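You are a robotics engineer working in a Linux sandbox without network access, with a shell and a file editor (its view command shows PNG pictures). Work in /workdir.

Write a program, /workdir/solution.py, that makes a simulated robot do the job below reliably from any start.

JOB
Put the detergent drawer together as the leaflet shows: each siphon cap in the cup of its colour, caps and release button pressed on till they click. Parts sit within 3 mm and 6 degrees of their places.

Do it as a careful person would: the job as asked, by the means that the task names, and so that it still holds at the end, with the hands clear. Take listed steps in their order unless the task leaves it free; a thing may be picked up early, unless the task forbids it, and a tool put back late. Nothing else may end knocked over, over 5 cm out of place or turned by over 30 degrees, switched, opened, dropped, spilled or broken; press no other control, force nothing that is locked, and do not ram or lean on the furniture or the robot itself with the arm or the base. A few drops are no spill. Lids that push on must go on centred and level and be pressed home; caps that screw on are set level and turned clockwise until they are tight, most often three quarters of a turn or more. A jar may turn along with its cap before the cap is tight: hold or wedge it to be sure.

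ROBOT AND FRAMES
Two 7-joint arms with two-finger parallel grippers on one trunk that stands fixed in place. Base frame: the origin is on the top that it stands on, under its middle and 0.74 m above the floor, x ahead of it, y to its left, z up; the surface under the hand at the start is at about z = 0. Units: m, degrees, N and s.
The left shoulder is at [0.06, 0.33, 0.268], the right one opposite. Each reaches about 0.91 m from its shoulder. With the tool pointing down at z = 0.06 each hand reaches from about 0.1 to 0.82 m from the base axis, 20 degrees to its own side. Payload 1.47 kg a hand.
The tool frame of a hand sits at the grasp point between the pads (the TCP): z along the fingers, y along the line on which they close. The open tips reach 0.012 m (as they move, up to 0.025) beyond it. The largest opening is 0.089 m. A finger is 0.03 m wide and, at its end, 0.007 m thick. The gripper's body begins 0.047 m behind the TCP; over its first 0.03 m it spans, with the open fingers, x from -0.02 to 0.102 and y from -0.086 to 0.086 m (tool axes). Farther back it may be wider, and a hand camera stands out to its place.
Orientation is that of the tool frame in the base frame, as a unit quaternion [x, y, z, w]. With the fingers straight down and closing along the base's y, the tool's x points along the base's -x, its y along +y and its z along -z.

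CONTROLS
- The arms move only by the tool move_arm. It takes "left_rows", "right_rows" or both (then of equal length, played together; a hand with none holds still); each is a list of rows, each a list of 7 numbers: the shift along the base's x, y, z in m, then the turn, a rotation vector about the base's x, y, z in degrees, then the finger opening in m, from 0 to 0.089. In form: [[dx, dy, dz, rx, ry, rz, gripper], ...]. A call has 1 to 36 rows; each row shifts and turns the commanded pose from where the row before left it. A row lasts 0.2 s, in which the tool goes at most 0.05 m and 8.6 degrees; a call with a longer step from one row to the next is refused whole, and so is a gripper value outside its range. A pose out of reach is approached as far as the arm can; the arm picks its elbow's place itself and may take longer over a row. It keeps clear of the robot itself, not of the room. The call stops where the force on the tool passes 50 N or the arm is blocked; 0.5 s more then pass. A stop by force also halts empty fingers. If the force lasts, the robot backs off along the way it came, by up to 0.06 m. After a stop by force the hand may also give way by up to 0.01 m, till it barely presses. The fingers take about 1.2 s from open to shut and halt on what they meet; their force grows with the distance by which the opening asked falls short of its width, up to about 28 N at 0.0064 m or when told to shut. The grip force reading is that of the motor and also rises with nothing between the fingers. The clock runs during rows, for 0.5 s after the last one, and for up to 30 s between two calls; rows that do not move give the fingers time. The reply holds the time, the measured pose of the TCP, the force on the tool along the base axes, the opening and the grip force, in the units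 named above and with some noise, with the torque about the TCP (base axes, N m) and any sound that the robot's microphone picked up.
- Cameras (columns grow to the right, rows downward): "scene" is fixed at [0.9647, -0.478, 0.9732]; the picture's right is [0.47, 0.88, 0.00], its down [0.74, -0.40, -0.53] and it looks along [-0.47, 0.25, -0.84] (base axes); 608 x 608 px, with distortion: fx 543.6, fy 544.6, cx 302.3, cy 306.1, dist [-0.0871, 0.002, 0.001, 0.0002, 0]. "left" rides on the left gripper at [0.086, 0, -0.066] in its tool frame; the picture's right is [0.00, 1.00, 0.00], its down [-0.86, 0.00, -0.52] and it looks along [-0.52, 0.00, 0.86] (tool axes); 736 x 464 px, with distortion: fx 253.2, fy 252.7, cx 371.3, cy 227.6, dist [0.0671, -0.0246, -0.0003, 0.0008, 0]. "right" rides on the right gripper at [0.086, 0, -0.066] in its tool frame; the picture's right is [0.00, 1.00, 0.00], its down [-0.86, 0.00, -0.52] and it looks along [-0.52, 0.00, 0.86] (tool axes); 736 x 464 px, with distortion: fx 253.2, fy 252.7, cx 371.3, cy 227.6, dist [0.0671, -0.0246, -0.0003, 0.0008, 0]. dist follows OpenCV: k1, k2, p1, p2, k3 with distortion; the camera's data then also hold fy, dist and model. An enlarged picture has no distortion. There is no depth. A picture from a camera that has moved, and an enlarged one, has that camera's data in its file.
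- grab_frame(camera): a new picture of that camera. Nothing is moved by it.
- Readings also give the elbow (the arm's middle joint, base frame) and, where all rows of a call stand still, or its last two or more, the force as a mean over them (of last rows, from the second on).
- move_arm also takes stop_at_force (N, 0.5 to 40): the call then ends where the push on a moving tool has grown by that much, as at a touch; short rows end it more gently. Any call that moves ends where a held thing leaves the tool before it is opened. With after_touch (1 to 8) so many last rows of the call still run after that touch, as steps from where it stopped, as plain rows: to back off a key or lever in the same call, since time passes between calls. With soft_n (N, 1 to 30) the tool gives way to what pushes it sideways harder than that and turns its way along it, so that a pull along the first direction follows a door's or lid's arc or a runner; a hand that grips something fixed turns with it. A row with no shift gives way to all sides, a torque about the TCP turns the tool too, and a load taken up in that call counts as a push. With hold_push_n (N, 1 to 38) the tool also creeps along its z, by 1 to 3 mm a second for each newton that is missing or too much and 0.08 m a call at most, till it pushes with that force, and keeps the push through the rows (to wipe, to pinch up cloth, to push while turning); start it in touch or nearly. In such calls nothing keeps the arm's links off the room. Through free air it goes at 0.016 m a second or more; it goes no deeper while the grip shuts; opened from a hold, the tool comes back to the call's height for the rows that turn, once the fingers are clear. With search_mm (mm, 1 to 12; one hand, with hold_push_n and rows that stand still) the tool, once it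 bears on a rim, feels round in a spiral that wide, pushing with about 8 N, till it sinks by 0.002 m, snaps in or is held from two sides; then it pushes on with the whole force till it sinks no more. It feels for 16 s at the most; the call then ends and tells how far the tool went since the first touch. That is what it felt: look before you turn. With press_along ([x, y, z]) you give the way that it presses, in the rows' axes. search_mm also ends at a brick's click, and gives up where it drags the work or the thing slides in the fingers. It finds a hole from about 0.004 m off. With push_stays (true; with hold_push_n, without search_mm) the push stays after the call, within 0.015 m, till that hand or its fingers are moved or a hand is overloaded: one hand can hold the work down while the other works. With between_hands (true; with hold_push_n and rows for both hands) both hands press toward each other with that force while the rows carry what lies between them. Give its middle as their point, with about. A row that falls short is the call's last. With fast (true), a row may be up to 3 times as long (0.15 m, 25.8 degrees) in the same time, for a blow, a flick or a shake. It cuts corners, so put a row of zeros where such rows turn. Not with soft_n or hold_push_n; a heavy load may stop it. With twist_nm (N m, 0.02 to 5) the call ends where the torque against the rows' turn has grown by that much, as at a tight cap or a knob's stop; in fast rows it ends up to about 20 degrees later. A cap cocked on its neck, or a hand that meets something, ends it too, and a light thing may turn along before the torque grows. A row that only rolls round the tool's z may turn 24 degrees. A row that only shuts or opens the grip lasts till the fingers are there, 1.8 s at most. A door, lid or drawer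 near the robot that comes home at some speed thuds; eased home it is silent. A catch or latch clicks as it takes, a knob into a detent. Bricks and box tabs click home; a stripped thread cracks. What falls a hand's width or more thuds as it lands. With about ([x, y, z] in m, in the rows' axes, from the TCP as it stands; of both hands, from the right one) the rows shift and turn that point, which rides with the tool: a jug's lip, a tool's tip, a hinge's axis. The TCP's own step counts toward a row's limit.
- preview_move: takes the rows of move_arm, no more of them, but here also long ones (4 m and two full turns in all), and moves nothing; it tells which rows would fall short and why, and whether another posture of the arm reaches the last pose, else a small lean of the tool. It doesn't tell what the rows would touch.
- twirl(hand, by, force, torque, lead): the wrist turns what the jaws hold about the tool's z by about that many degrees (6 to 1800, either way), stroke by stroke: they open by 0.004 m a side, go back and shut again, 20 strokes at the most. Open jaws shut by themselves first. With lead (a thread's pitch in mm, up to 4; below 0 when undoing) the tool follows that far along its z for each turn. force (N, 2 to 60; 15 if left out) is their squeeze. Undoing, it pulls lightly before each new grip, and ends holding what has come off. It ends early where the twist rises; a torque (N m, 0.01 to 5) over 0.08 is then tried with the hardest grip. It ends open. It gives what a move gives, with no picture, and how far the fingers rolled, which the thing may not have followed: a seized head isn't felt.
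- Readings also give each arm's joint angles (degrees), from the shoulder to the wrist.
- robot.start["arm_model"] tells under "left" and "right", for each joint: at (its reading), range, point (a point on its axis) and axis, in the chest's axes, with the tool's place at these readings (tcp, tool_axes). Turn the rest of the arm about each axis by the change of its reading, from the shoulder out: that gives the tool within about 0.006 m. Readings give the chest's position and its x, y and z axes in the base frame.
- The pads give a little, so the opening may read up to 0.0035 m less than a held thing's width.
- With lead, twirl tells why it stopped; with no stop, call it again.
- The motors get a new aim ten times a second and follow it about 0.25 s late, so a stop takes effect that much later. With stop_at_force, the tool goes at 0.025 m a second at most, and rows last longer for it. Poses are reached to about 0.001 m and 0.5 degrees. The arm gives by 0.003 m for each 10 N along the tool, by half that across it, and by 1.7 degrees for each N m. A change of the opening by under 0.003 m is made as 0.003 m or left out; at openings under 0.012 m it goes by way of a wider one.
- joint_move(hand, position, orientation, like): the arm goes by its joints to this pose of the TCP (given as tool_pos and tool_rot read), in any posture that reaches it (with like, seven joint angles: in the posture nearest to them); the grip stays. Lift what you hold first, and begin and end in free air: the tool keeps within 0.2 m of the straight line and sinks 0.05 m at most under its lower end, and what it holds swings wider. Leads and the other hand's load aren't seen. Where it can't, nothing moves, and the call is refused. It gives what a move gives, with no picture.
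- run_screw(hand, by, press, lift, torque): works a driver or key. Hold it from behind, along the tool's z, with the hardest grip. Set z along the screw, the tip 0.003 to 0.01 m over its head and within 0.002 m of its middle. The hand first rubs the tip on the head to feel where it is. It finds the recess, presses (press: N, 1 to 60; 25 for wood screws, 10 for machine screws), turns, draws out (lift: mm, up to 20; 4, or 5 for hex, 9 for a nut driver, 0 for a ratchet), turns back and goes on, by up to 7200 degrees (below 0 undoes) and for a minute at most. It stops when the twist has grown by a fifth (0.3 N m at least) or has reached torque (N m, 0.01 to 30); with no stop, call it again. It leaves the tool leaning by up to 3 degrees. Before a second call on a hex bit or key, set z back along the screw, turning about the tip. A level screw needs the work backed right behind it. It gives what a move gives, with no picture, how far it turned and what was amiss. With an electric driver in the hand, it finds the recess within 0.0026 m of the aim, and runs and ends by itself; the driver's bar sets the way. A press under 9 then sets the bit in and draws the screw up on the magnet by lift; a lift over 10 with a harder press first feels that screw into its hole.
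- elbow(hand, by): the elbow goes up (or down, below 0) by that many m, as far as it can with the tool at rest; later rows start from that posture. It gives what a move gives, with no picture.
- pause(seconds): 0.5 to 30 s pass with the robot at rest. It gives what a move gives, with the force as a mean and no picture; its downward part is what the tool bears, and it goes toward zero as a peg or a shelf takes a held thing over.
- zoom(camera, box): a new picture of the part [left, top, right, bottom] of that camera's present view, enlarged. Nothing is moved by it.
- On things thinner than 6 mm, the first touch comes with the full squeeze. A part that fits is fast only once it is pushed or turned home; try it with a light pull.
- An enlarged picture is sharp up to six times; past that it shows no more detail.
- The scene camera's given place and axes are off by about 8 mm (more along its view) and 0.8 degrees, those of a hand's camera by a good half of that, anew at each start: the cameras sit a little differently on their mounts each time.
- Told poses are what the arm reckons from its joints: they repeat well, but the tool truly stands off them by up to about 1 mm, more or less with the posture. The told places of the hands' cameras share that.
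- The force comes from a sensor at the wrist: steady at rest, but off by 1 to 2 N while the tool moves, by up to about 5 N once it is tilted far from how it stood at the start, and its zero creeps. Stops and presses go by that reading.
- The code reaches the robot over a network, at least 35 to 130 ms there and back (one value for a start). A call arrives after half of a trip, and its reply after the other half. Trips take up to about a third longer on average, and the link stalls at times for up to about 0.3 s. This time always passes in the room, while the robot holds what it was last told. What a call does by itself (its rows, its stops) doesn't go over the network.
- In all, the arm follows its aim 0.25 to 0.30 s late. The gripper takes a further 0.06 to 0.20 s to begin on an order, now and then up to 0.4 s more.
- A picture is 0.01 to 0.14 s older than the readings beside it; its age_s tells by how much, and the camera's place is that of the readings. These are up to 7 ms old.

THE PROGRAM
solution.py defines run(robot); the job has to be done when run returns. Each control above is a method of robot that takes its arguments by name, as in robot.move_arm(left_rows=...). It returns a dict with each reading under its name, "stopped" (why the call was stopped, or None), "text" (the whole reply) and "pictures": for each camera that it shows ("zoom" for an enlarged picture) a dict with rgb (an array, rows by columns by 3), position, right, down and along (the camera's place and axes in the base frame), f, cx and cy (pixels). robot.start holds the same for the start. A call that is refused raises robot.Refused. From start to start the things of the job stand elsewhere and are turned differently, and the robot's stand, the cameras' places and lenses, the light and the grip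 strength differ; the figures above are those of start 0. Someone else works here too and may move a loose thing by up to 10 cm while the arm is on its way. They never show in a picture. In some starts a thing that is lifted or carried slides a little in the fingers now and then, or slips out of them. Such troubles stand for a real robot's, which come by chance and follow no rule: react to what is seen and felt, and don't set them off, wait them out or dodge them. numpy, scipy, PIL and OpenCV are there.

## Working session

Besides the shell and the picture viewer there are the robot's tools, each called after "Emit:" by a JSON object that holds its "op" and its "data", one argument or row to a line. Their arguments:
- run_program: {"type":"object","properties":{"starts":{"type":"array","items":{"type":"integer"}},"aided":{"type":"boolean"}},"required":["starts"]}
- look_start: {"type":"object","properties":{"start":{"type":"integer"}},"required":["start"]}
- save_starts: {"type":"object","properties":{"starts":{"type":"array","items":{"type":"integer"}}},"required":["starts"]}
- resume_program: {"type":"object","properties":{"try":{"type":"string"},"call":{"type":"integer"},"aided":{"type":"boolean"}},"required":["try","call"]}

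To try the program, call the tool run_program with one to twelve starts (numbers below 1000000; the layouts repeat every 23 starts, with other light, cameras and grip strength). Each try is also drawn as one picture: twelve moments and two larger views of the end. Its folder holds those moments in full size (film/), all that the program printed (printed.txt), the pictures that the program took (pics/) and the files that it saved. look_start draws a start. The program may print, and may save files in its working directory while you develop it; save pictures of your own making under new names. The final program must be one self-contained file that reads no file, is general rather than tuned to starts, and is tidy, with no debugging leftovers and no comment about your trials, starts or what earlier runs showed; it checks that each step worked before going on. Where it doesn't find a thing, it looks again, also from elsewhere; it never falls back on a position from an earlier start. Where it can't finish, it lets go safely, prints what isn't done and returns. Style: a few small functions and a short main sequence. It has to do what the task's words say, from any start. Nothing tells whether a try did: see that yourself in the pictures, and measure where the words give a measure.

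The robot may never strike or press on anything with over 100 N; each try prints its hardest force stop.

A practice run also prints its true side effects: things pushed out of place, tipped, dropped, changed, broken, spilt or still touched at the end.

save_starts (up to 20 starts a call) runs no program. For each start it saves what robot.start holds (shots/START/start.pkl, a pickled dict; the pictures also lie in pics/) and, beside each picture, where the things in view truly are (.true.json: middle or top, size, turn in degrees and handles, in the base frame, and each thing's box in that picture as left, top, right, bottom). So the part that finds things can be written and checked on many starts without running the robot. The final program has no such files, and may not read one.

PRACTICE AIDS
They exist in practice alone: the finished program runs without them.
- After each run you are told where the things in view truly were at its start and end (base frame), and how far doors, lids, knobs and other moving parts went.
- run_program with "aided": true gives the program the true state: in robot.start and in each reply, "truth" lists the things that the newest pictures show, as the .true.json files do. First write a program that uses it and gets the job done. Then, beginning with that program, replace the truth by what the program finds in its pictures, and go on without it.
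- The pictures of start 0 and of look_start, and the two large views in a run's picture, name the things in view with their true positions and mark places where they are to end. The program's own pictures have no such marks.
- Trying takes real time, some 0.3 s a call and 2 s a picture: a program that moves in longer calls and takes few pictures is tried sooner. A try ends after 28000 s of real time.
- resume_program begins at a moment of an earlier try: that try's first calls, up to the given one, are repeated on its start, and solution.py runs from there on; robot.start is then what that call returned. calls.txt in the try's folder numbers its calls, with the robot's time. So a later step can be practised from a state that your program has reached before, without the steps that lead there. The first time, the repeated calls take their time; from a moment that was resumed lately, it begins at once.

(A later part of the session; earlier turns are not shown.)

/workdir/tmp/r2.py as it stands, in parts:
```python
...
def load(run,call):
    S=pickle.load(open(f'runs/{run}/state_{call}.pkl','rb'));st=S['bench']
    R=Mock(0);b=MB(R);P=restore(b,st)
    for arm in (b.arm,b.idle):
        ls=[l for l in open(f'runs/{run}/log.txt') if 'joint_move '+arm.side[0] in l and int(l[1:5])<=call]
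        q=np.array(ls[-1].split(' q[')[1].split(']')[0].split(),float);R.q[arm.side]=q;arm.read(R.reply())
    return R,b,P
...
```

```bash
cd /workdir && grep -H "UNEARTH" runs/02[5-7]*/log.txt | sed 's/runs\///; s/\/log.txt//; s/  */ /g; s/UNEARTH//' | cut -c1-190; cat tmp/u1.py
```

```text
025_start10:[ 92 146 431]  [36, 37, 38] cpu15 flap q0.77 e355 c[ 331.9 -295.9 24.4] yaw-52.7 z[-0.79, -0.45, 0.41] ERR[-0.1 2.1 0.4] yaw-111.0 tilt66
025_start3:[ 66 111 325]  [30, 31, 32] cpu16 divider q0.94 e1098 c[165.4 -65.3 35.5] yaw7.9 z[-0.0, 0.0, 1.0] ERR[-1.6 0.7 -0.5] yaw-172.0 tilt0
025_start3:[ 179 291 863]  [70, 71, 72] cpu15 green cup q0.96 e1199 c[250.8 27.3 15.5] yaw36.5 z[-0.0, -0.0, 1.0] ERR[-2.2 1.3 -0.5] yaw37.0 tilt0
025_start3:[ 252 429 1235]  [91, 92, 93] cpu13 blue cap q0.71 e158 c[326. 387.6 15.6] yaw-174.6 z[-0.92, -0.4, -0.01] ERR[-1. -0.4 -0.4] yaw-67.0 tilt90
025_start4:[ 163 270 781]  [62, 63, 64] cpu17 green cup q0.94 e770 c[ 306. -486.2 37.2] yaw-2.2 z[0.04, 1.0, -0.0] ERR[ 0. -2.2 0.2] yaw-3.0 tilt90
025_start4:[ 204 350 988]  [75, 76, 77] cpu11 green cup q0.97 e816 c[ 499.2 -527.7 26.8] yaw-27.9 z[0.47, 0.88, -0.0] ERR[ 0.2 -2.7 -0.2] yaw-28.0 tilt90
025_start4:[ 223 396 1102]  [82, 83, 84] cpu13 green cup q0.92 e811 c[ 498. -529.4 26.6] yaw152.9 z[0.46, 0.89, 0.0] ERR[ 0. -2.4 -0.4] yaw-27.0 tilt90
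025_start4:[ 240 436 1196]  [88, 89, 90] cpu15 green cup q0.97 e822 c[ 497.6 -530.3 26.7] yaw-26.6 z[0.45, 0.89, 0.0] ERR[-0.4 -2.3 -0.3] yaw-27.0 tilt90
025_start4:[ 259 485 1315]  [95, 96, 97] cpu13 green cup q0.92 e801 c[ 497.1 -530.9 26.4] yaw153.8 z[0.44, 0.9, 0.0] ERR[ 0.1 -2.9 -0.6] yaw-26.0 tilt90
025_start4:[ 276 525 1427]  [101, 102, 103] cpu19 green cup q0.97 e822 c[ 496. -533.6 26.6] yaw-25.4 z[0.43, 0.9, -0.0] ERR[ 0. -2.6 -0.4] yaw-26.0 tilt90
025_start4:[ 296 580 1552]  [108, 109, 110] cpu16 green cup q0.92 e800 c[ 495.5 -535. 26.6] yaw155.1 z[0.42, 0.91, 0.0] ERR[ 0.5 -3. -0.4] yaw-25.0 tilt90
025_start4:[ 313 623 1654]  [114, 115, 116] cpu13 green cup q0.94 e777 c[ 494.5 -536.5 26.6] yaw-24.0 z[0.41, 0.91, 0.0] ERR[ 0.5 -2.5 -0.4] yaw-24.0 tilt90
025_start4:[ 333 672 1772]  [121, 122, 123] cpu11 green cup q0.92 e815 c[ 494.2 -539.1 26.6] yaw157.2 z[0.39, 0.92, 0.0] ERR[ 0.2 -2.1 -0.4] yaw-23.0 tilt90
025_start4:[ 350 710 1858]  [127, 128, 129] cpu14 green cup q0.94 e726 c[ 493.6 -540.9 26.7] yaw-21.1 z[0.36, 0.93, 0.0] ERR[ 0.6 -2.9 -0.3] yaw-21.0 tilt90
025_start4:[ 370 760 1956]  [134, 135, 136] cpu12 green cup q0.95 e829 c[ 492.9 -542.3 26.3] yaw159.7 z[0.35, 0.94, 0.0] ERR[-0.1 -2.3 -0.7] yaw-21.0 tilt90
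025_start4:[ 387 800 2038]  [140, 141, 142] cpu13 green cup q0.92 e756 c[ 492.7 -545. 26.7] yaw-18.5 z[-0.32, -0.95, 0.0] ERR[-0.3 -2. -0.3] yaw-19.0 tilt90
025_start4:[ 408 847 2141]  [148, 149, 150] cpu11 green cup q0.95 e799 c[ 492.5 -547.4 26.3] yaw-17.1 z[0.29, 0.96, -0.0] ERR[ 0.5 -2.4 -0.7] yaw-17.0 tilt90
025_start4:[ 426 888 2233]  [154, 155, 156] cpu11 green cup q0.94 e825 c[ 491.4 -550.4 26.4] yaw165.4 z[0.25, 0.97, 0.0] ERR[ 0.4 -2.4 -0.6] yaw-15.0 tilt90
025_start8:[ 61 96 291]  [27, 28, 29] cpu15 divider q0.97 e1211 c[ 524. -500.1 27.6] yaw127.3 z[0.0, 0.0, 1.0] ERR[ 1. 1.9 -0.4] yaw-53.0 tilt0
025_start8:[ 114 180 546]  [47, 48, 49] cpu11 flap q0.84 e393 c[ 231. -524.8 56.8] yaw36.6 z[0.5, 0.37, 0.79] ERR[ 1. 1.2 -0.2] yaw-53.0 tilt38
025_start8:[ 200 307 971]  [75, 76, 77] cpu13 blue cup q0.98 e1482 c[ 377.7 -605.8 15.6] yaw15.7 z[-0.0, 0.0, 1.0] ERR[ 1.7 2.2 -0.4] yaw15.0 tilt0
025_start8:[ 308 477 1463]  [106, 107, 108] cpu17 blue cap q0.80 e213 c[ 211.6 -399.4 31.3] yaw-53.9 z[0.02, 0.01, 1.0] ERR[0.6 1.6 0.3] yaw-158.0 tilt0
025_start8:[ 359 577 1722]  [119, 120, 121] cpu16 green cap q0.84 e260 c[ 275.5 -487.9 31.4] yaw-53.9 z[0.0, -0.0, 1.0] ERR[1.5 2.1 0.4] yaw23.0 tilt0
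025_start8:[ 386 638 1875]  [127, 128, 129] cpu12 cover q0.78 e1048 c[ 244. -443.1 44.9] yaw-54.6 z[-0.0, 0.0, 1.0] ERR[ 1. 1.9 -0.1] yaw-55.0 tilt0
025_start8:[ 431 724 2076]  [140, 141, 142] cpu11 button q0.78 e229 c[ 299.9 -519.3 41. ] yaw-54.8 z[-0.01, 0.01, 1.0] ERR[0.9 1.7 1. ] yaw-31.0 tilt0
025_start8:[ 457 771 2196]  [148, 149, 150] cpu14 front q0.95 e1782 c[ 147.2 -191.7 10.7] yaw120.6 z[0.51, -0.84, 0.19] ERR[1.2 2.3 0.7] yaw121.0 tilt80
025_start8:[ 476 813 2314]  [154, 155, 156] cpu16 front q0.93 e1847 c[ 261.6 -285.8 10.9] yaw131.6 z[0.64, -0.75, 0.18] ERR[1.6 2.2 0.9] yaw130.0 tilt80
025_start8:[ 494 852 2411]  [159, 160, 161] cpu13 front q0.94 e1842 c[ 260. -279.7 10.7] yaw131.5 z[0.64, -0.75, 0.18] ERR[1. 1.3 0.7] yaw130.0 tilt80
025_start8:[ 684 1125 3134]  [208, 209, 210] cpu19 front q0.96 e809 c[ 164.8 -382.2 29.7] yaw-54.3 z[-0.01, 0.01, 1.0] ERR[ 1.8 0.8 -0.3] yaw-55.0 tilt0
026_start21:[ 152 230 710]  [56, 57, 58] cpu15 green cup q0.86 e658 c[ 324.4 -573.6 27.8] yaw-62.2 z[-0.51, 0.86, -0.0] ERR[ 0.4 -2.6 -0.2] yaw-59.0 tilt90
026_start21:[ 208 333 1038]  [71, 72, 73] cpu16 green cup q0.93 e1276 c[ 353.4 -585.9 15.3] yaw166.8 z[-0.0, 0.0, 1.0] ERR[ 0.4 -1.9 -0.7] yaw167.0 tilt0
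026_start21:[ 222 372 1149]  [76, 77, 78] cpu15 green cup q0.95 e1032 c[ 312.1 -673.5 15.8] yaw166.5 z[-0.0, 0.0, 1.0] ERR[ 0.1 -2.5 -0.2] yaw167.0 tilt0
026_start21:[ 359 608 1868]  [118, 119, 120] cpu14 green cap q0.94 e395 c[ 413.8 -678.7 7.5] yaw-170.3 z[0.17, -0.98, 0.0] ERR[ 0.8 -2.7 -0.5] yaw-170.0 tilt90
026_start21:[ 383 668 2042]  [125, 126, 127] cpu16 green cap q0.97 e417 c[ 314.1 -683.2 7.2] yaw90.0 z[1.0, -0.0, 0.0] ERR[ 0.1 -2.2 -0.8] yaw90.0 tilt90
026_start8:[ 140 201 621]  [58, 59, 60] cpu18 green cup q0.97 e1236 c[ 490. -691.5 15.9] yaw95.4 z[-0.0, -0.0, 1.0] ERR[ 1. 1.5 -0.1] yaw95.0 tilt0
026_start8:[ 387 614 1923]  [136, 137, 138] cpu17 front q0.87 e1168 c[ 124.2 -132. 12.8] yaw-77.7 z[-0.2, 0.98, -0.04] ERR[ 1.2 2. -0.2] yaw-71.0 tilt90
026_start8:[ 475 760 2313]  [163, 164, 165] cpu18 front q0.93 e1874 c[262.9 105.3 10.7] yaw138.2 z[0.73, -0.66, 0.18] ERR[0.9 2.3 0.7] yaw137.0 tilt80
026_start8:[ 492 802 2406]  [168, 169, 170] cpu12 front q0.94 e1821 c[258.4 105. 10.6] yaw139.8 z[0.74, -0.64, 0.18] ERR[1.4 2. 0.6] yaw139.0 tilt80
026_start9:[ 187 297 926]  [76, 77, 78] cpu15 blue cap q0.97 e413 c[ 391.5 -492.6 7.8] yaw131.1 z[0.75, 0.66, -0.01] ERR[ 0.5 0.4 -0.2] yaw-48.0 tilt90
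027_start122:[ 299 478 1431]  [103, 104, 105] cpu15 green cap q0.88 e314 c[375.8 225.5 21.5] yaw105.2 z[0.0, 0.0, 1.0] ERR[ 0.8 -0.5 -0.5] yaw32.0 tilt0
027_start122:[ 349 567 1669]  [119, 120, 121] cpu17 cover q0.89 e1007 c[680. 508.6 9.1] yaw144.6 z[0.16, -0.1, -0.98] ERR[ 0. -0.4 0.1] yaw-35.0 tilt169
027_start125:[ 578 960 2959]  [217, 218, 219] cpu16 front q0.85 e1132 c[232.2 38.3 12.4] yaw42.9 z[-0.61, -0.79, -0.01] ERR[ 3.2 1.3 -0.6] yaw52.0 tilt90
027_start132:[ 170 272 833]  [68, 69, 70] cpu14 blue cap q0.79 e254 c[ 455.9 -337.1 7.5] yaw-116.4 z[-0.89, 0.45, -0.0] ERR[ 0.9 1.9 -0.5] yaw-117.0 tilt90
027_start133:[ 103 163 489]  [37, 38, 39] cpu12 flap q0.73 e236 c[ 379.7 -334.3 27.1] yaw-52.8 z[0.01, -0.02, 1.0] ERR[-0.3 1.7 0.1] yaw37.0 tilt90
027_start133:[ 117 197 576]  [42, 43, 44] cpu12 flap q0.96 e495 c[ 379.4 -334.4 26.6] yaw-41.7 z[-0.6, 0.8, 0.0] ERR[-0.6 1.6 -0.4] yaw37.0 tilt90
027_start134:[ 171 259 817]  [65, 66, 67] cpu12 green cup q0.97 e1349 c[420.3 418.9 15.8] yaw-92.5 z[-0.0, 0.0, 1.0] ERR[-0.7 1.9 -0.2] yaw-92.0 tilt0
027_start134:[ 286 468 1408]  [101, 102, 103] cpu14 green cap q0.82 e45 c[403.5 294.6 55.1] yaw56.0 z[0.82, -0.57, -0.07] ERR[-242.5 -249.4 47.1] yaw-66.0 tilt90
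027_start134:[ 295 504 1502]  [105, 106, 107] cpu14 green cap q0.57 e34 c[368.4 262.5 10.3] yaw146.8 z[0.55, 0.83, -0.01] ERR[-277.6 -281.5 2.3] yaw-66.0 tilt90
from show import *
from r1 import restore
from mock import Mock,MB
import json
def raw_view(d,name,b):
    j=json.load(open(f'{d}/pics/{name}.json'));j['rgb']=cv2.imread(f'{d}/pics/{name}.png')[...,::-1]
    v=View(j,b.arm.mount,b.arm.cast);T=v.told@inv(CAMERA);v.raw=j['rgb']
    v.leave_out([carry(T,corners(box[None])) for box in (hand_boxes(89,89)+[0*Z,[.7]*3])[:-3]]);return v
def draw(views,part,T,others):
    ims=[cv2.resize(overlay(v,part,T,np.ascontiguousarray(v.raw.copy()),(255,0,255),others),(490,310)) for v in views]
    return np.hstack(ims)[...,::-1]
if __name__=='__main__':
  out=[]
  for run,s,spot in(('024_start9',9,[481.9,-437.3,18]),('024_start21',21,[224.7,124.5,18])):
    d='runs/'+run;f=max(glob.glob(d+'/state_*.pkl'),key=lambda f:int(f.split('_')[-1][:-4]));st=pickle.load(open(f,'rb'))
    b=MB(Mock(s));P=restore(b,st['bench']);part=P[st['part']];part.known=False
    views=[raw_view(d,os.path.basename(f)[:-4],b) for f in sorted(glob.glob(d+'/pics/*_zoom.png'))[-3:]]
    t0=time.process_time();r=unearth(views,part,np.array(spot),b.others(part));print(part.name,part.centre(r.T),r.T[:3,2],r.quality,r.evidence,time.process_time()-t0)
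    out.append(draw(views,part,r.T,b.others(part)))
  cv2.imwrite('tmp/v.png',np.vstack(out))
```

```bash
cd /workdir && for n in drawer divider flap "blue cup" "green cup" "blue cap" "green cap" cover button front; do echo -n "$n: "; cat runs/02[67]*/log.txt | grep " fit $n q" | sed "s/.* fit $n q//" | awk '{print int($1*20)/20}' | sort -n | uniq -c | awk '{printf "%s:%s ",$2,$1}'; echo; done; grep -H " fit drawer q0.[56]" runs/02[67]*/log.txt | sed 's/runs\///; s/\/log.txt//; s/  */ /g' | cut -c1-175 | awk -F: '{c[$1]++; if(c[$1]<4)print}'
```

```text
drawer: 0.4:1 0.55:2 0.65:6 0.7:46 0.75:87 0.8:221 0.85:308 0.9:253 0.95:57 
divider: 0.3:2 0.45:1 0.5:1 0.6:1 0.65:2 0.7:11 0.75:16 0.8:27 0.85:46 0.9:78 0.95:84 1:8 
flap: 0:3 0.3:1 0.4:1 0.45:1 0.5:6 0.55:15 0.6:21 0.65:15 0.7:11 0.75:36 0.8:70 0.85:81 0.9:64 0.95:27 1:2 
blue cup: 0.3:1 0.55:1 0.65:3 0.7:10 0.75:26 0.8:73 0.85:107 0.9:90 0.95:60 1:4 
green cup: 0:1 0.05:1 0.15:1 0.25:1 0.5:1 0.6:1 0.65:2 0.7:11 0.75:34 0.8:94 0.85:123 0.9:78 0.95:54 
blue cap: 0:34 0.65:2 0.7:4 0.75:9 0.8:30 0.85:108 0.9:214 0.95:115 1:8 
green cap: 0.15:1 0.2:1 0.35:3 0.4:1 0.45:2 0.5:1 0.55:1 0.6:1 0.7:1 0.75:9 0.8:23 0.85:73 0.9:163 0.95:153 1:9 
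cover: 0.1:1 0.3:1 0.65:1 0.7:1 0.75:21 0.8:29 0.85:40 0.9:74 0.95:60 
button: 0.4:1 0.5:1 0.55:2 0.7:2 0.75:6 0.8:27 0.85:103 0.9:155 0.95:107 1:6 
front: 0:2 0.2:1 0.25:1 0.3:2 0.35:11 0.4:3 0.45:1 0.5:3 0.55:3 0.6:8 0.65:24 0.7:55 0.75:89 0.8:89 0.85:81 0.9:31 0.95:12 1:2 
026_start4:[ 443 731 2228] fit drawer q0.69 e908 c[ 273.4 -502.5 23.1] yaw-11.2 z[0.0, -0.0, 1.0] d[ 0.3 0.2 -0.2] r[-0. 0.1 -0.1] ERR[-0.6 -2.5 0.1] yaw-11.0 tilt0
027_start118:[ 218 342 999] fit drawer q0.69 e694 c[288.6 340.2 22.7] yaw-102.1 z[-0.0, 0.0, 1.0] d[-0.5 0.1 0.2] r[ 0. 0. -0.] ERR[ 0.6 -0.8 -0.3] yaw-102.0 tilt0
027_start125:[ 308 487 1427] fit drawer q0.67 e643 c[ 364.8 -359.9 22.9] yaw139.1 z[-0.01, -0.0, 1.0] d[-0.2 0.1 0.2] r[-0.1 -0.1 0. ] ERR[ 1.8 1.1 -0.1] yaw139.0 tilt0
027_start125:[ 308 487 1427] fit drawer q0.66 e616 c[ 364.8 -359.8 22.8] yaw139.1 z[-0.01, -0.0, 1.0] d[-0.2 0.1 0.2] r[-0.1 -0.1 0. ] ERR[ 1.8 1.2 -0.2] yaw139.0 tilt0
027_start125:[ 408 635 1860] fit drawer q0.68 e1088 c[ 366.4 -361.5 22.6] yaw139.2 z[-0.01, 0.0, 1.0] d[ 0.6 -2.8 -0.7] r[ 0.1 -0.1 -0. ] ERR[ 2.4 0.5 -0.4] yaw139.0 tilt0
```

```bash
cd /workdir && grep -H " fit \(flap\|front\) q0.[345]" runs/02[67]*/log.txt | sed 's/runs\///; s/\/log.txt//; s/  */ /g' | cut -c1-175 | awk -F: '{c[$1]++; if(c[$1]<7)print}'
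```

```text
026_start11:[ 85 138 387] fit flap q0.59 e15 c[ 382.7 -234.7 35.3] yaw131.2 z[0.01, 0.0, 1.0] d[ 0.3 -0.6 -0.1] r[-0.4 0.4 -0.6] ERR[ 2.7 -0.7 -0.7] yaw42.0 tilt0
026_start5:[ 82 125 363] fit flap q0.59 e12 c[ 274.6 -398.8 35.9] yaw-31.0 z[-0.0, -0.0, 1.0] d[-0.2 -0.1 -0.1] r[ 0.2 -0.5 -0.4] ERR[-1.4 -1.8 -1.1] yaw59.0 tilt0
026_start5:[ 82 125 363] fit flap q0.54 e7 c[ 273.6 -401.8 31.2] yaw-32.0 z[-0.04, -0.1, 0.99] d[-1.2 -3.1 -4.8] r[ 6. -2.8 -1.5] ERR[-2.4 -4.8 -5.8] yaw59.0 tilt0
026_start5:[ 85 127 373] fit flap q0.53 e9 c[ 274.7 -398.7 74.2] yaw-31.8 z[-0.04, -0.11, 0.99] d[-0. -1.4 0.1] r[-3.2 2.3 -0. ] ERR[-1.3 -1.7 -2.8] yaw59.0 tilt0
026_start5:[ 113 168 545] fit flap q0.40 e-32 c[ 274.4 -397.5 119.7] yaw-31.9 z[-0.0, -0.01, 1.0] d[ 0.2 0.2 -0.1] r[ 0.8 -0.4 -1.1] ERR[ 0.4 1.5 -1.3] yaw60.0 tilt9
026_start5:[ 119 178 585] fit flap q0.55 e12 c[ 272.9 -398.3 36.7] yaw-31.7 z[0.02, 0.03, 1.0] d[-0.8 -0.9 -2.7] r[-1.4 1. -0.4] ERR[-2.1 -3.3 -3.3] yaw59.0 tilt0
026_start8:[ 79 114 339] fit flap q0.55 e16 c[ 231.4 -526.6 75.6] yaw36.8 z[-0.03, 0.01, 1.0] d[ 2.1 -1.4 -0.4] r[-0.5 -1.3 0.1] ERR[3.4 0.4 3.6] yaw-53.0 tilt1
026_start8:[ 399 646 2004] fit front q0.53 e27 c[225.9 126.8 140.9] yaw143.3 z[-0.0, 1.0, 0.0] d[ 0.5 1.7 -0.4] r[0. 0.5 0. ] ERR[0.9 3.8 5.9] yaw118.0 tilt88
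026_start9:[ 93 150 432] fit flap q0.57 e23 c[ 343.5 -342.9 116.7] yaw-134.5 z[0.02, -0.02, 1.0] d[-1.1 2.1 -0.3] r[ 1.5 1.2 -0.1] ERR[0.5 2.1 3.7] yaw136.0 tilt1
027_start116:[ 89 132 433] fit flap q0.59 e19 c[321.6 406.2 36.2] yaw42.8 z[-0.06, 0.02, 1.0] d[ 0.3 -0.3 -0.7] r[-1.4 -3.8 -2.3] ERR[-0.4 0.2 -1.8] yaw-45.0 tilt0
027_start122:[ 90 141 440] fit flap q0.54 e12 c[330. 400. 33.7] yaw-67.3 z[-0.11, -0.03, 0.99] d[ 2.8 0.1 -2.6] r[ 1.4 -6.5 0.5] ERR[ 4. -1. -3.3] yaw22.0 tilt1
027_start122:[ 90 141 440] fit flap q0.45 e-11 c[329. 399.6 29.6] yaw-67.8 z[-0.19, -0.1, 0.98] d[ 1.8 -0.3 -6.6] r[ 5.6 -10.9 -0.2] ERR[ 3. -1.4 -7.4] yaw22.0 tilt1
027_start125:[ 552 914 2820] fit front q0.35 e-135 c[ 450.9 -432.5 119.7] yaw137.6 z[-0.03, -0.0, 1.0] d[ 1.1 -1.1 -0.1] r[-0. -1.7 -1.7] ERR[-14.1 -19.5 42.7] yaw139.0 tilt42
027_start125:[ 552 914 2821] fit front q0.57 e45 c[ 445.5 -434.1 94.6] yaw136.2 z[-0.24, -0.16, 0.96] d[ -4.4 -2.7 -25.3] r[ 9.3 -13.8 -2.6] ERR[-19.5 -21.1 17.6] yaw139.0 til
027_start125:[ 552 914 2821] fit front q0.52 e12 c[ 439.8 -437.2 88.2] yaw137.3 z[0.05, -0.07, 1.0] d[-10. -5.8 -31.6] r[ 3.8 3. -2. ] ERR[-25.2 -24.2 11.2] yaw139.0 tilt42
027_start125:[ 555 923 2856] fit front q0.41 e-78 c[248.6 77. 90.5] yaw-122.0 z[0.07, -0.06, 1.0] d[ -3. 2. -29.] r[ 3.3 4.3 -1.8] ERR[ 21.6 -14. 16.5] yaw-120.0 tilt43
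027_start125:[ 555 923 2856] fit front q0.37 e-100 c[254.5 74.7 86.1] yaw-123.3 z[-0.03, -0.05, 1.0] d[ 3. -0.4 -33.4] r[ 2.9 -1.3 -3.2] ERR[ 27.5 -16.3 12.1] yaw-120.0 tilt43
027_start125:[ 557 925 2862] fit front q0.47 e-28 c[247.3 73.4 69.5] yaw-121.5 z[0.08, -0.03, 1.0] d[-2. -1.5 -0.5] r[ 2. 4.6 -1.6] ERR[ 2.3 -1.6 23.5] yaw-120.0 tilt15
027_start128:[ 71 116 359] fit flap q0.56 e18 c[ 473.9 -475.7 34.9] yaw165.1 z[-0.01, 0.0, 1.0] d[ 1.9 3.2 -0.1] r[-0. -0.4 -0.1] ERR[-0.1 3.3 -0.1] yaw75.0 tilt0
027_start128:[ 87 137 429] fit flap q0.56 e11 c[ 331.3 -282.2 35.4] yaw-32.8 z[0.03, 0.05, 1.0] d[ 0.1 1.4 -0.2] r[-2.6 1.3 0.5] ERR[-2.7 0.8 -1.6] yaw56.0 tilt0
027_start128:[ 87 137 429] fit flap q0.56 e9 c[ 330.5 -284.4 32.9] yaw-32.7 z[0.02, 0.04, 1.0] d[-0.7 -0.8 -2.7] r[-2.3 0.8 0.6] ERR[-3.5 -1.4 -4.1] yaw56.0 tilt0
027_start128:[ 87 137 429] fit flap q0.59 e16 c[ 330.7 -284.2 33. ] yaw-32.3 z[0.01, 0.04, 1.0] d[-0.5 -0.6 -2.6] r[-2.2 0. 1. ] ERR[-3.3 -1.2 -4. ] yaw56.0 tilt0
027_start129:[ 84 125 392] fit flap q0.50 e-0 c[ 314.2 -244. 35.2] yaw-166.4 z[0.01, -0.03, 1.0] d[ 0.1 -0.5 -0.3] r[ 1.4 0.4 -0.2] ERR[ 1.2 1. -1.8] yaw104.0 tilt1
027_start129:[ 84 125 392] fit flap q0.55 e16 c[ 314.6 -241.4 32.1] yaw-165.7 z[0.02, -0.14, 0.99] d[ 0.4 2.1 -3.4] r[7.4 0.8 0.5] ERR[ 1.6 3.6 -4.9] yaw104.0 tilt1
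027_start129:[ 460 654 1980] fit front q0.56 e43 c[ 323.3 -397.7 77.9] yaw103.0 z[-0.06, -0.04, 1.0] d[ 0.7 0.7 -1.7] r[ 1.7 -3.1 -0.4] ERR[ 4.3 2.3 -0.1] yaw104.0 tilt3
027_start130:[ 97 155 475] fit flap q0.58 e27 c[253.5 253.2 32.3] yaw99.6 z[-0.18, -0.06, 0.98] d[ 0.8 0.5 -1.8] r[ 3.4 -10.6 -2.7] ERR[-1.5 0.2 -1.7] yaw13.0 tilt0
027_start130:[ 97 155 475] fit flap q0.57 e22 c[253.5 253.2 32.3] yaw99.6 z[-0.18, -0.06, 0.98] d[ 0.8 0.5 -1.8] r[ 3.3 -10.6 -2.8] ERR[-1.5 0.2 -1.7] yaw13.0 tilt0
027_start130:[ 414 664 1961] fit front q0.52 e24 c[411.9 256.7 38. ] yaw-167.4 z[-0.0, 0.16, 0.99] d[-0.2 -0.5 -0.2] r[-8.9 -0.6 0.3] ERR[-2.1 0.7 8. ] yaw-167.0 tilt0
027_start132:[ 87 133 415] fit flap q0.55 e9 c[ 235.3 -484.7 33.4] yaw-14.8 z[-0.02, 0.03, 1.0] d[-0.5 -1. -2.8] r[-1.5 -0.9 1.3] ERR[ 0.3 0.3 -4.6] yaw74.0 tilt0
027_start132:[ 87 133 415] fit flap q0.50 e-1 c[ 235.7 -482.9 32. ] yaw-18.0 z[-0.02, -0.13, 0.99] d[-0.1 0.9 -4.2] r[ 7.4 -0.8 -2. ] ERR[ 0.7 2.1 -6. ] yaw74.0 tilt0
027_start133:[ 85 138 409] fit flap q0.33 e-50 c[ 440. -430.3 35.1] yaw125.8 z[0.0, -0.0, 1.0] d[ 0.2 -0.7 0.1] r[ 0.1 0.1 -0.1] ERR[ 5. -6.3 0.1] yaw36.0 tilt0
027_start133:[ 108 182 527] fit flap q0.55 e24 c[ 379.4 -335.2 26.6] yaw-52.9 z[0.02, -0.02, 1.0] d[-0.1 -0.4 -0.1] r[ 0.2 0.2 -0.2] ERR[-0.6 0.8 -0.4] yaw37.0 tilt90
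027_start133:[ 108 182 527] fit flap q0.52 e10 c[ 379.4 -335.2 26.6] yaw-53.0 z[0.02, -0.02, 1.0] d[-0.1 -0.4 -0.1] r[ 0.1 0.1 -0.2] ERR[-0.6 0.8 -0.4] yaw37.0 tilt90
```

```bash
cd /workdir && for r in runs/026* runs/027*; do awk -v r=$r '/FIT_PART front/{f=1} f&&/grasp w/{printf "\n%s %s %s %s %s %s %s %s:", substr(r,6), $(NF-7),$(NF-6),$(NF-5),$(NF-4),$(NF-2),$(NF-1),$NF} f&&/ fit front/{printf " %s", $NF}' $r/log.txt; done | sed 's/tilt//g' | cut -c1-200; echo; W=170 tmp/lg 027_start125 405 425 | cut -c1-170
```

```text
 0 0 0 0 0 0
026_start11 w 12.0 cost 2.8 2.1 lean 0.0: 1 1 1 1 1 1 1 1 1 1 0 0 0 0 0 0
026_start12 w 19.0 cost 2.1 1.9 lean 0.0: 0 0 0 1 1 1 0 0 0 1 1 1 1 1 1 1 1 1 0 0 0 0 0 0
026_start21 w 19.0 cost 2.1 3.3 lean 0.0: 1 1 1 1 1 1 1 1 1 1 1 1 0 0 0 0 0 0
026_start4 w 19.0 cost 1.3 8.1 lean 15.0: 2 2 2 0 0 0 0 0 0 1
026_start4 w 12.0 cost 3.3 2.2 lean 0.0: 2 2 2 2 2 2 2 2 2 2 2 2 2 2 1 1 1 2 2 2 1 1 1 0 0 0 0 0 0 0 0 0
026_start5 w 19.0 cost 2.1 1.8 lean 0.0: 1 1 1 1 1 1 1 1 1 0 0 0 0 0 0 90 90 90 90 90 90
026_start8 w 58.0 cost 3.5 31.6 lean 15.0: 88 88 88 87 87 87 90 90 90 90 90 90 90 90 90 90 90 90 90 90 90 90 90 90
026_start8 w 80.0 cost 9.0 19.1 lean 46.0: 5 5 5 4 4 4 0 0 0 80 80 80 80 80 80 80
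026_start8 w 20.799999999999997 cost 5.9 21.3 lean 34.0: 0 0 0 1 1 1 0 0 0 1
026_start8 w 12.0 cost 3.0 8.2 lean 0.0: 1 1 1 1 1 1 1 1 1 1 1 1 0 0 0 0 0 0
026_start9 w 19.0 cost 2.1 3.1 lean 0.0: 1 1 1 2 2 2 1 1 1 1 1 1 0 0 0 0 0 0 0
027_start116 w 19.0 cost 2.1 3.1 lean 1.0: 0 0 0 1 1 1 0 0 0 0 0 0 0 0 0 0 1 1 1
027_start118 w 19.0 cost 2.1 2.2 lean 1.0: 1 1 1 1 1 1 1 1 1 1 1 1 2 2 2 1 1 1 0 0 0 0 0 0 0
027_start125 w 12.0 cost 2.8 1.4 lean 1.0: 1 1 1 42 42 42 43 43 43 15 15 15 0 0 0 0 90 90 90 90 90 90 90
027_start125 w 80.0 cost 9.0 10.7 lean 45.0: 1 1 1 12 12 12 49 49 70 70 69 69 25 25 21 21 69 69 70 70 25 25 25 25 84 84 90 90 90 90 0 0 0 0 0 0 0
027_start128 w 19.0 cost 2.1 2.1 lean 0.0: 0 0 0 0 0 0 2 2 2 1 1 1 0 0 0 0 0 0 0
027_start129 w 19.0 cost 2.1 3.3 lean 1.0: 3 3 3 2 2 2 2 2 2 2 2 2 3 3 3 3 3 3 2 2 2 2 2 2 2 2 2 0 0 0 0 0 0 0
027_start129 w 19.0 cost 2.1 2.4 lean 1.0: 1 1 1 1 1 1 1 1 1 1 1 1 0 0 0 0 0 0 0
027_start130 w 19.0 cost 2.1 1.8 lean 0.0: 0 0 0 1 1 1 0 0 0 0 0 0 0 0 0 0 0 0 0
027_start131 w 12.0 cost 2.8 1.5 lean 0.0: 1 1 2 2 2 2 1 1 1

[405 630 1844] fit front q0.90 e280 c[53.7 -68.3 119.7] yaw-43.7 z[0.02, 0.01, 1.0] d[-0.4 0. -0.4] r[-0.2 0.1 0.3] ERR[2.7 1.7 -2.3] yaw-44.0 tilt0
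[405 630 1844] fit front q0.89 e271 c[53.7 -68.4 119.4] yaw-43.7 z[0.02, 0.01, 1.0] d[-0.4 -0.1 -0.8] r[-0.4 0.2 0.3] ERR[2.7 1.6 -2.6] yaw-44.0 tilt0
[405 630 1844] fit front q0.88 e261 c[53.2 -69. 119.3] yaw-43.7 z[0.01, 0.01, 1.0] d[-1. -0.7 -0.9] r[-0.3 -0.1 0.3] ERR[2.2 1. -2.7] yaw-44.0 tilt0
[405 630 1844] grasp w 12.0 cost 2.8 onward 1.4 lean 1.0
[405 630 1844] INSERT front
[406 633 1852] joint_move r dq1.6 q[32 -30 16 150 13 60 79] -> p [256.6 -81.3 195.1] F [0.1 0.2 -0.1] w11.5 g28.0 
[407 635 1858] joint_move r dq1.6 q[-6 -3 -1 132 -1 50 125] -> p [488.5 -381.9 160.3] F [-0.2 0.2 -0.1] w11.5 g27.5 
[407 635 1858] LINE_UP front [0. 0. 50.]
[408 635 1860] fit drawer q0.68 e1088 c[366.4 -361.5 22.6] yaw139.2 z[-0.01, 0.0, 1.0] d[0.6 -2.8 -0.7] r[0.1 -0.1 -0.] ERR[2.4 0.5 -0.4] yaw139.0 tilt0
[408 635 1860] fit drawer q0.68 e1092 c[366.6 -361.6 22.8] yaw139.2 z[-0.01, 0.0, 1.0] d[0.7 -2.9 -0.5] r[0.1 -0.1 -0.] ERR[2.6 0.4 -0.2] yaw139.0 tilt0
[409 635 1863] fit front q0.84 e295 c[449.6 -429.4 119.7] yaw139.5 z[-0.01, -0.0, 1.0] d[0.1 0.4 -0.4] r[0.3 0.3 0.2] ERR[2.6 0.6 -2.3] yaw139.0 tilt1
[409 635 1863] fit front q0.84 e296 c[449.8 -428.5 119.] yaw139.4 z[0.0, -0.01, 1.0] d[0.3 1.2 -1.2] r[1.1 0.7 0.1] ERR[2.8 1.5 -3.] yaw139.0 tilt1
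[409 635 1863] fit front q0.86 e314 c[449.4 -429.1 119.1] yaw139.5 z[-0.0, -0.02, 1.0] d[-0.1 0.7 -1.] r[1.5 0.4 0.2] ERR[2.4 0.9 -2.9] yaw139.0 tilt1
[410 638 1868] mv r n3 d[0.1 -4.1 -39.7] r[-0.2 -0.2 -0.4] o0.0 -> p [488.5 -386.6 120.] F [-0.1 0.3 -0.1] w11.5 g27.8 
[411 638 1869] fit drawer q0.58 e398 c[366.2 -361.5 22.3] yaw139.2 z[-0.01, 0.0, 1.0] d[-0.2 -0.1 -0.2] r[0.1 0.2 0.] ERR[2.2 0.5 -0.7] yaw139.0 tilt0
[411 638 1869] fit drawer q0.58 e397 c[366.2 -361.5 22.4] yaw139.2 z[-0.01, 0.0, 1.0] d[-0.2 -0.1 -0.2] r[0. 0.2 0.] ERR[2.2 0.5 -0.6] yaw139.0 tilt0
[411 638 1869] PRINT front: the drawer is not where it was
[411 638 1869] RECOVER
[412 640 1874] mv r n3 d[0. 0. 40.] o0.0 -> p [488.2 -387.1 160.] F [-0.2 0.2 -0.2] w11.5 g27.9 
[412 640 1874] LOOK_ROUND drawer 0
[412 640 1874] FACE [366.4 -361.5 0.] 330 -131.3
[413 642 1879] joint_move r dq0.6 q[-6 -34 0 131 0 83 129] -> p [363.8 -362.3 330.2] F [-0.1 0.3 -0.2] w11.5 g27.2 
[414 642 1881] FACE [366.4 -361.5 0.] 330 45.0
[415 646 1895] joint_move r dq0.5 q[26 -38 -23 130 -14 85 -36] -> p [364.7 -362.1 330.8] F [-0.2 0.4 -0.1] w11.5 g28.2 
[417 646 1899] FACE [281.3 174.7 18.] 260
[418 652 1916] joint_move r dq1.4 q[51 -2 -3 102 0 79 -58] -> p [377.5 23.7 332.3] F [-0.2 0. -0.2] w11.5 g27.5 
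[419 654 1919] joint_move r dq0.6 q[67 14 0 91 0 75 -68] -> p [279.3 174. 279.5] F [-0.3 0.7 0.] w11.5 g28.0 
[419 654 1919] IDENTIFY ['drawer'] [281.3 174.7 18.]
[420 654 1921] rec drawer nothing
[420 654 1921] FACE [-82.5 -239.7 18.] 260
[421 660 1941] joint_move r dq4.0 q[69 -19 5 108 -5 83 -49] -> p [191.4 53.4 407.3] F [-0.2 0. -0.2] w11.5 g28.5 
[422 662 1947] joint_move r dq1.4 q[116 -49 -9 133 -7 108 -10] -> p [42.7 -157.4 352.2] F [0. 0.3 -0.2] w11.5 g27.4 
[423 663 1951] joint_move r dq4.1 q[144 -66 3 154 2 92 10] -> p [-84.6 -241.4 277.7] F [0. 0.1 0.] w11.5 g28.0 
[423 663 1952] IDENTIFY ['drawer'] [-82.5 -239.7 18.]
[424 663 1954] rec drawer nothing
[424 663 1954] FACE [377.4 -570.3 18.] 260
[425 669 1975] joint_move r dq3.9 q[96 -43 -6 150 3 90 42] -> p [36.1 -143.9 233.6] F [-0.1 0. -0.2] w11.5 g27.9 
```

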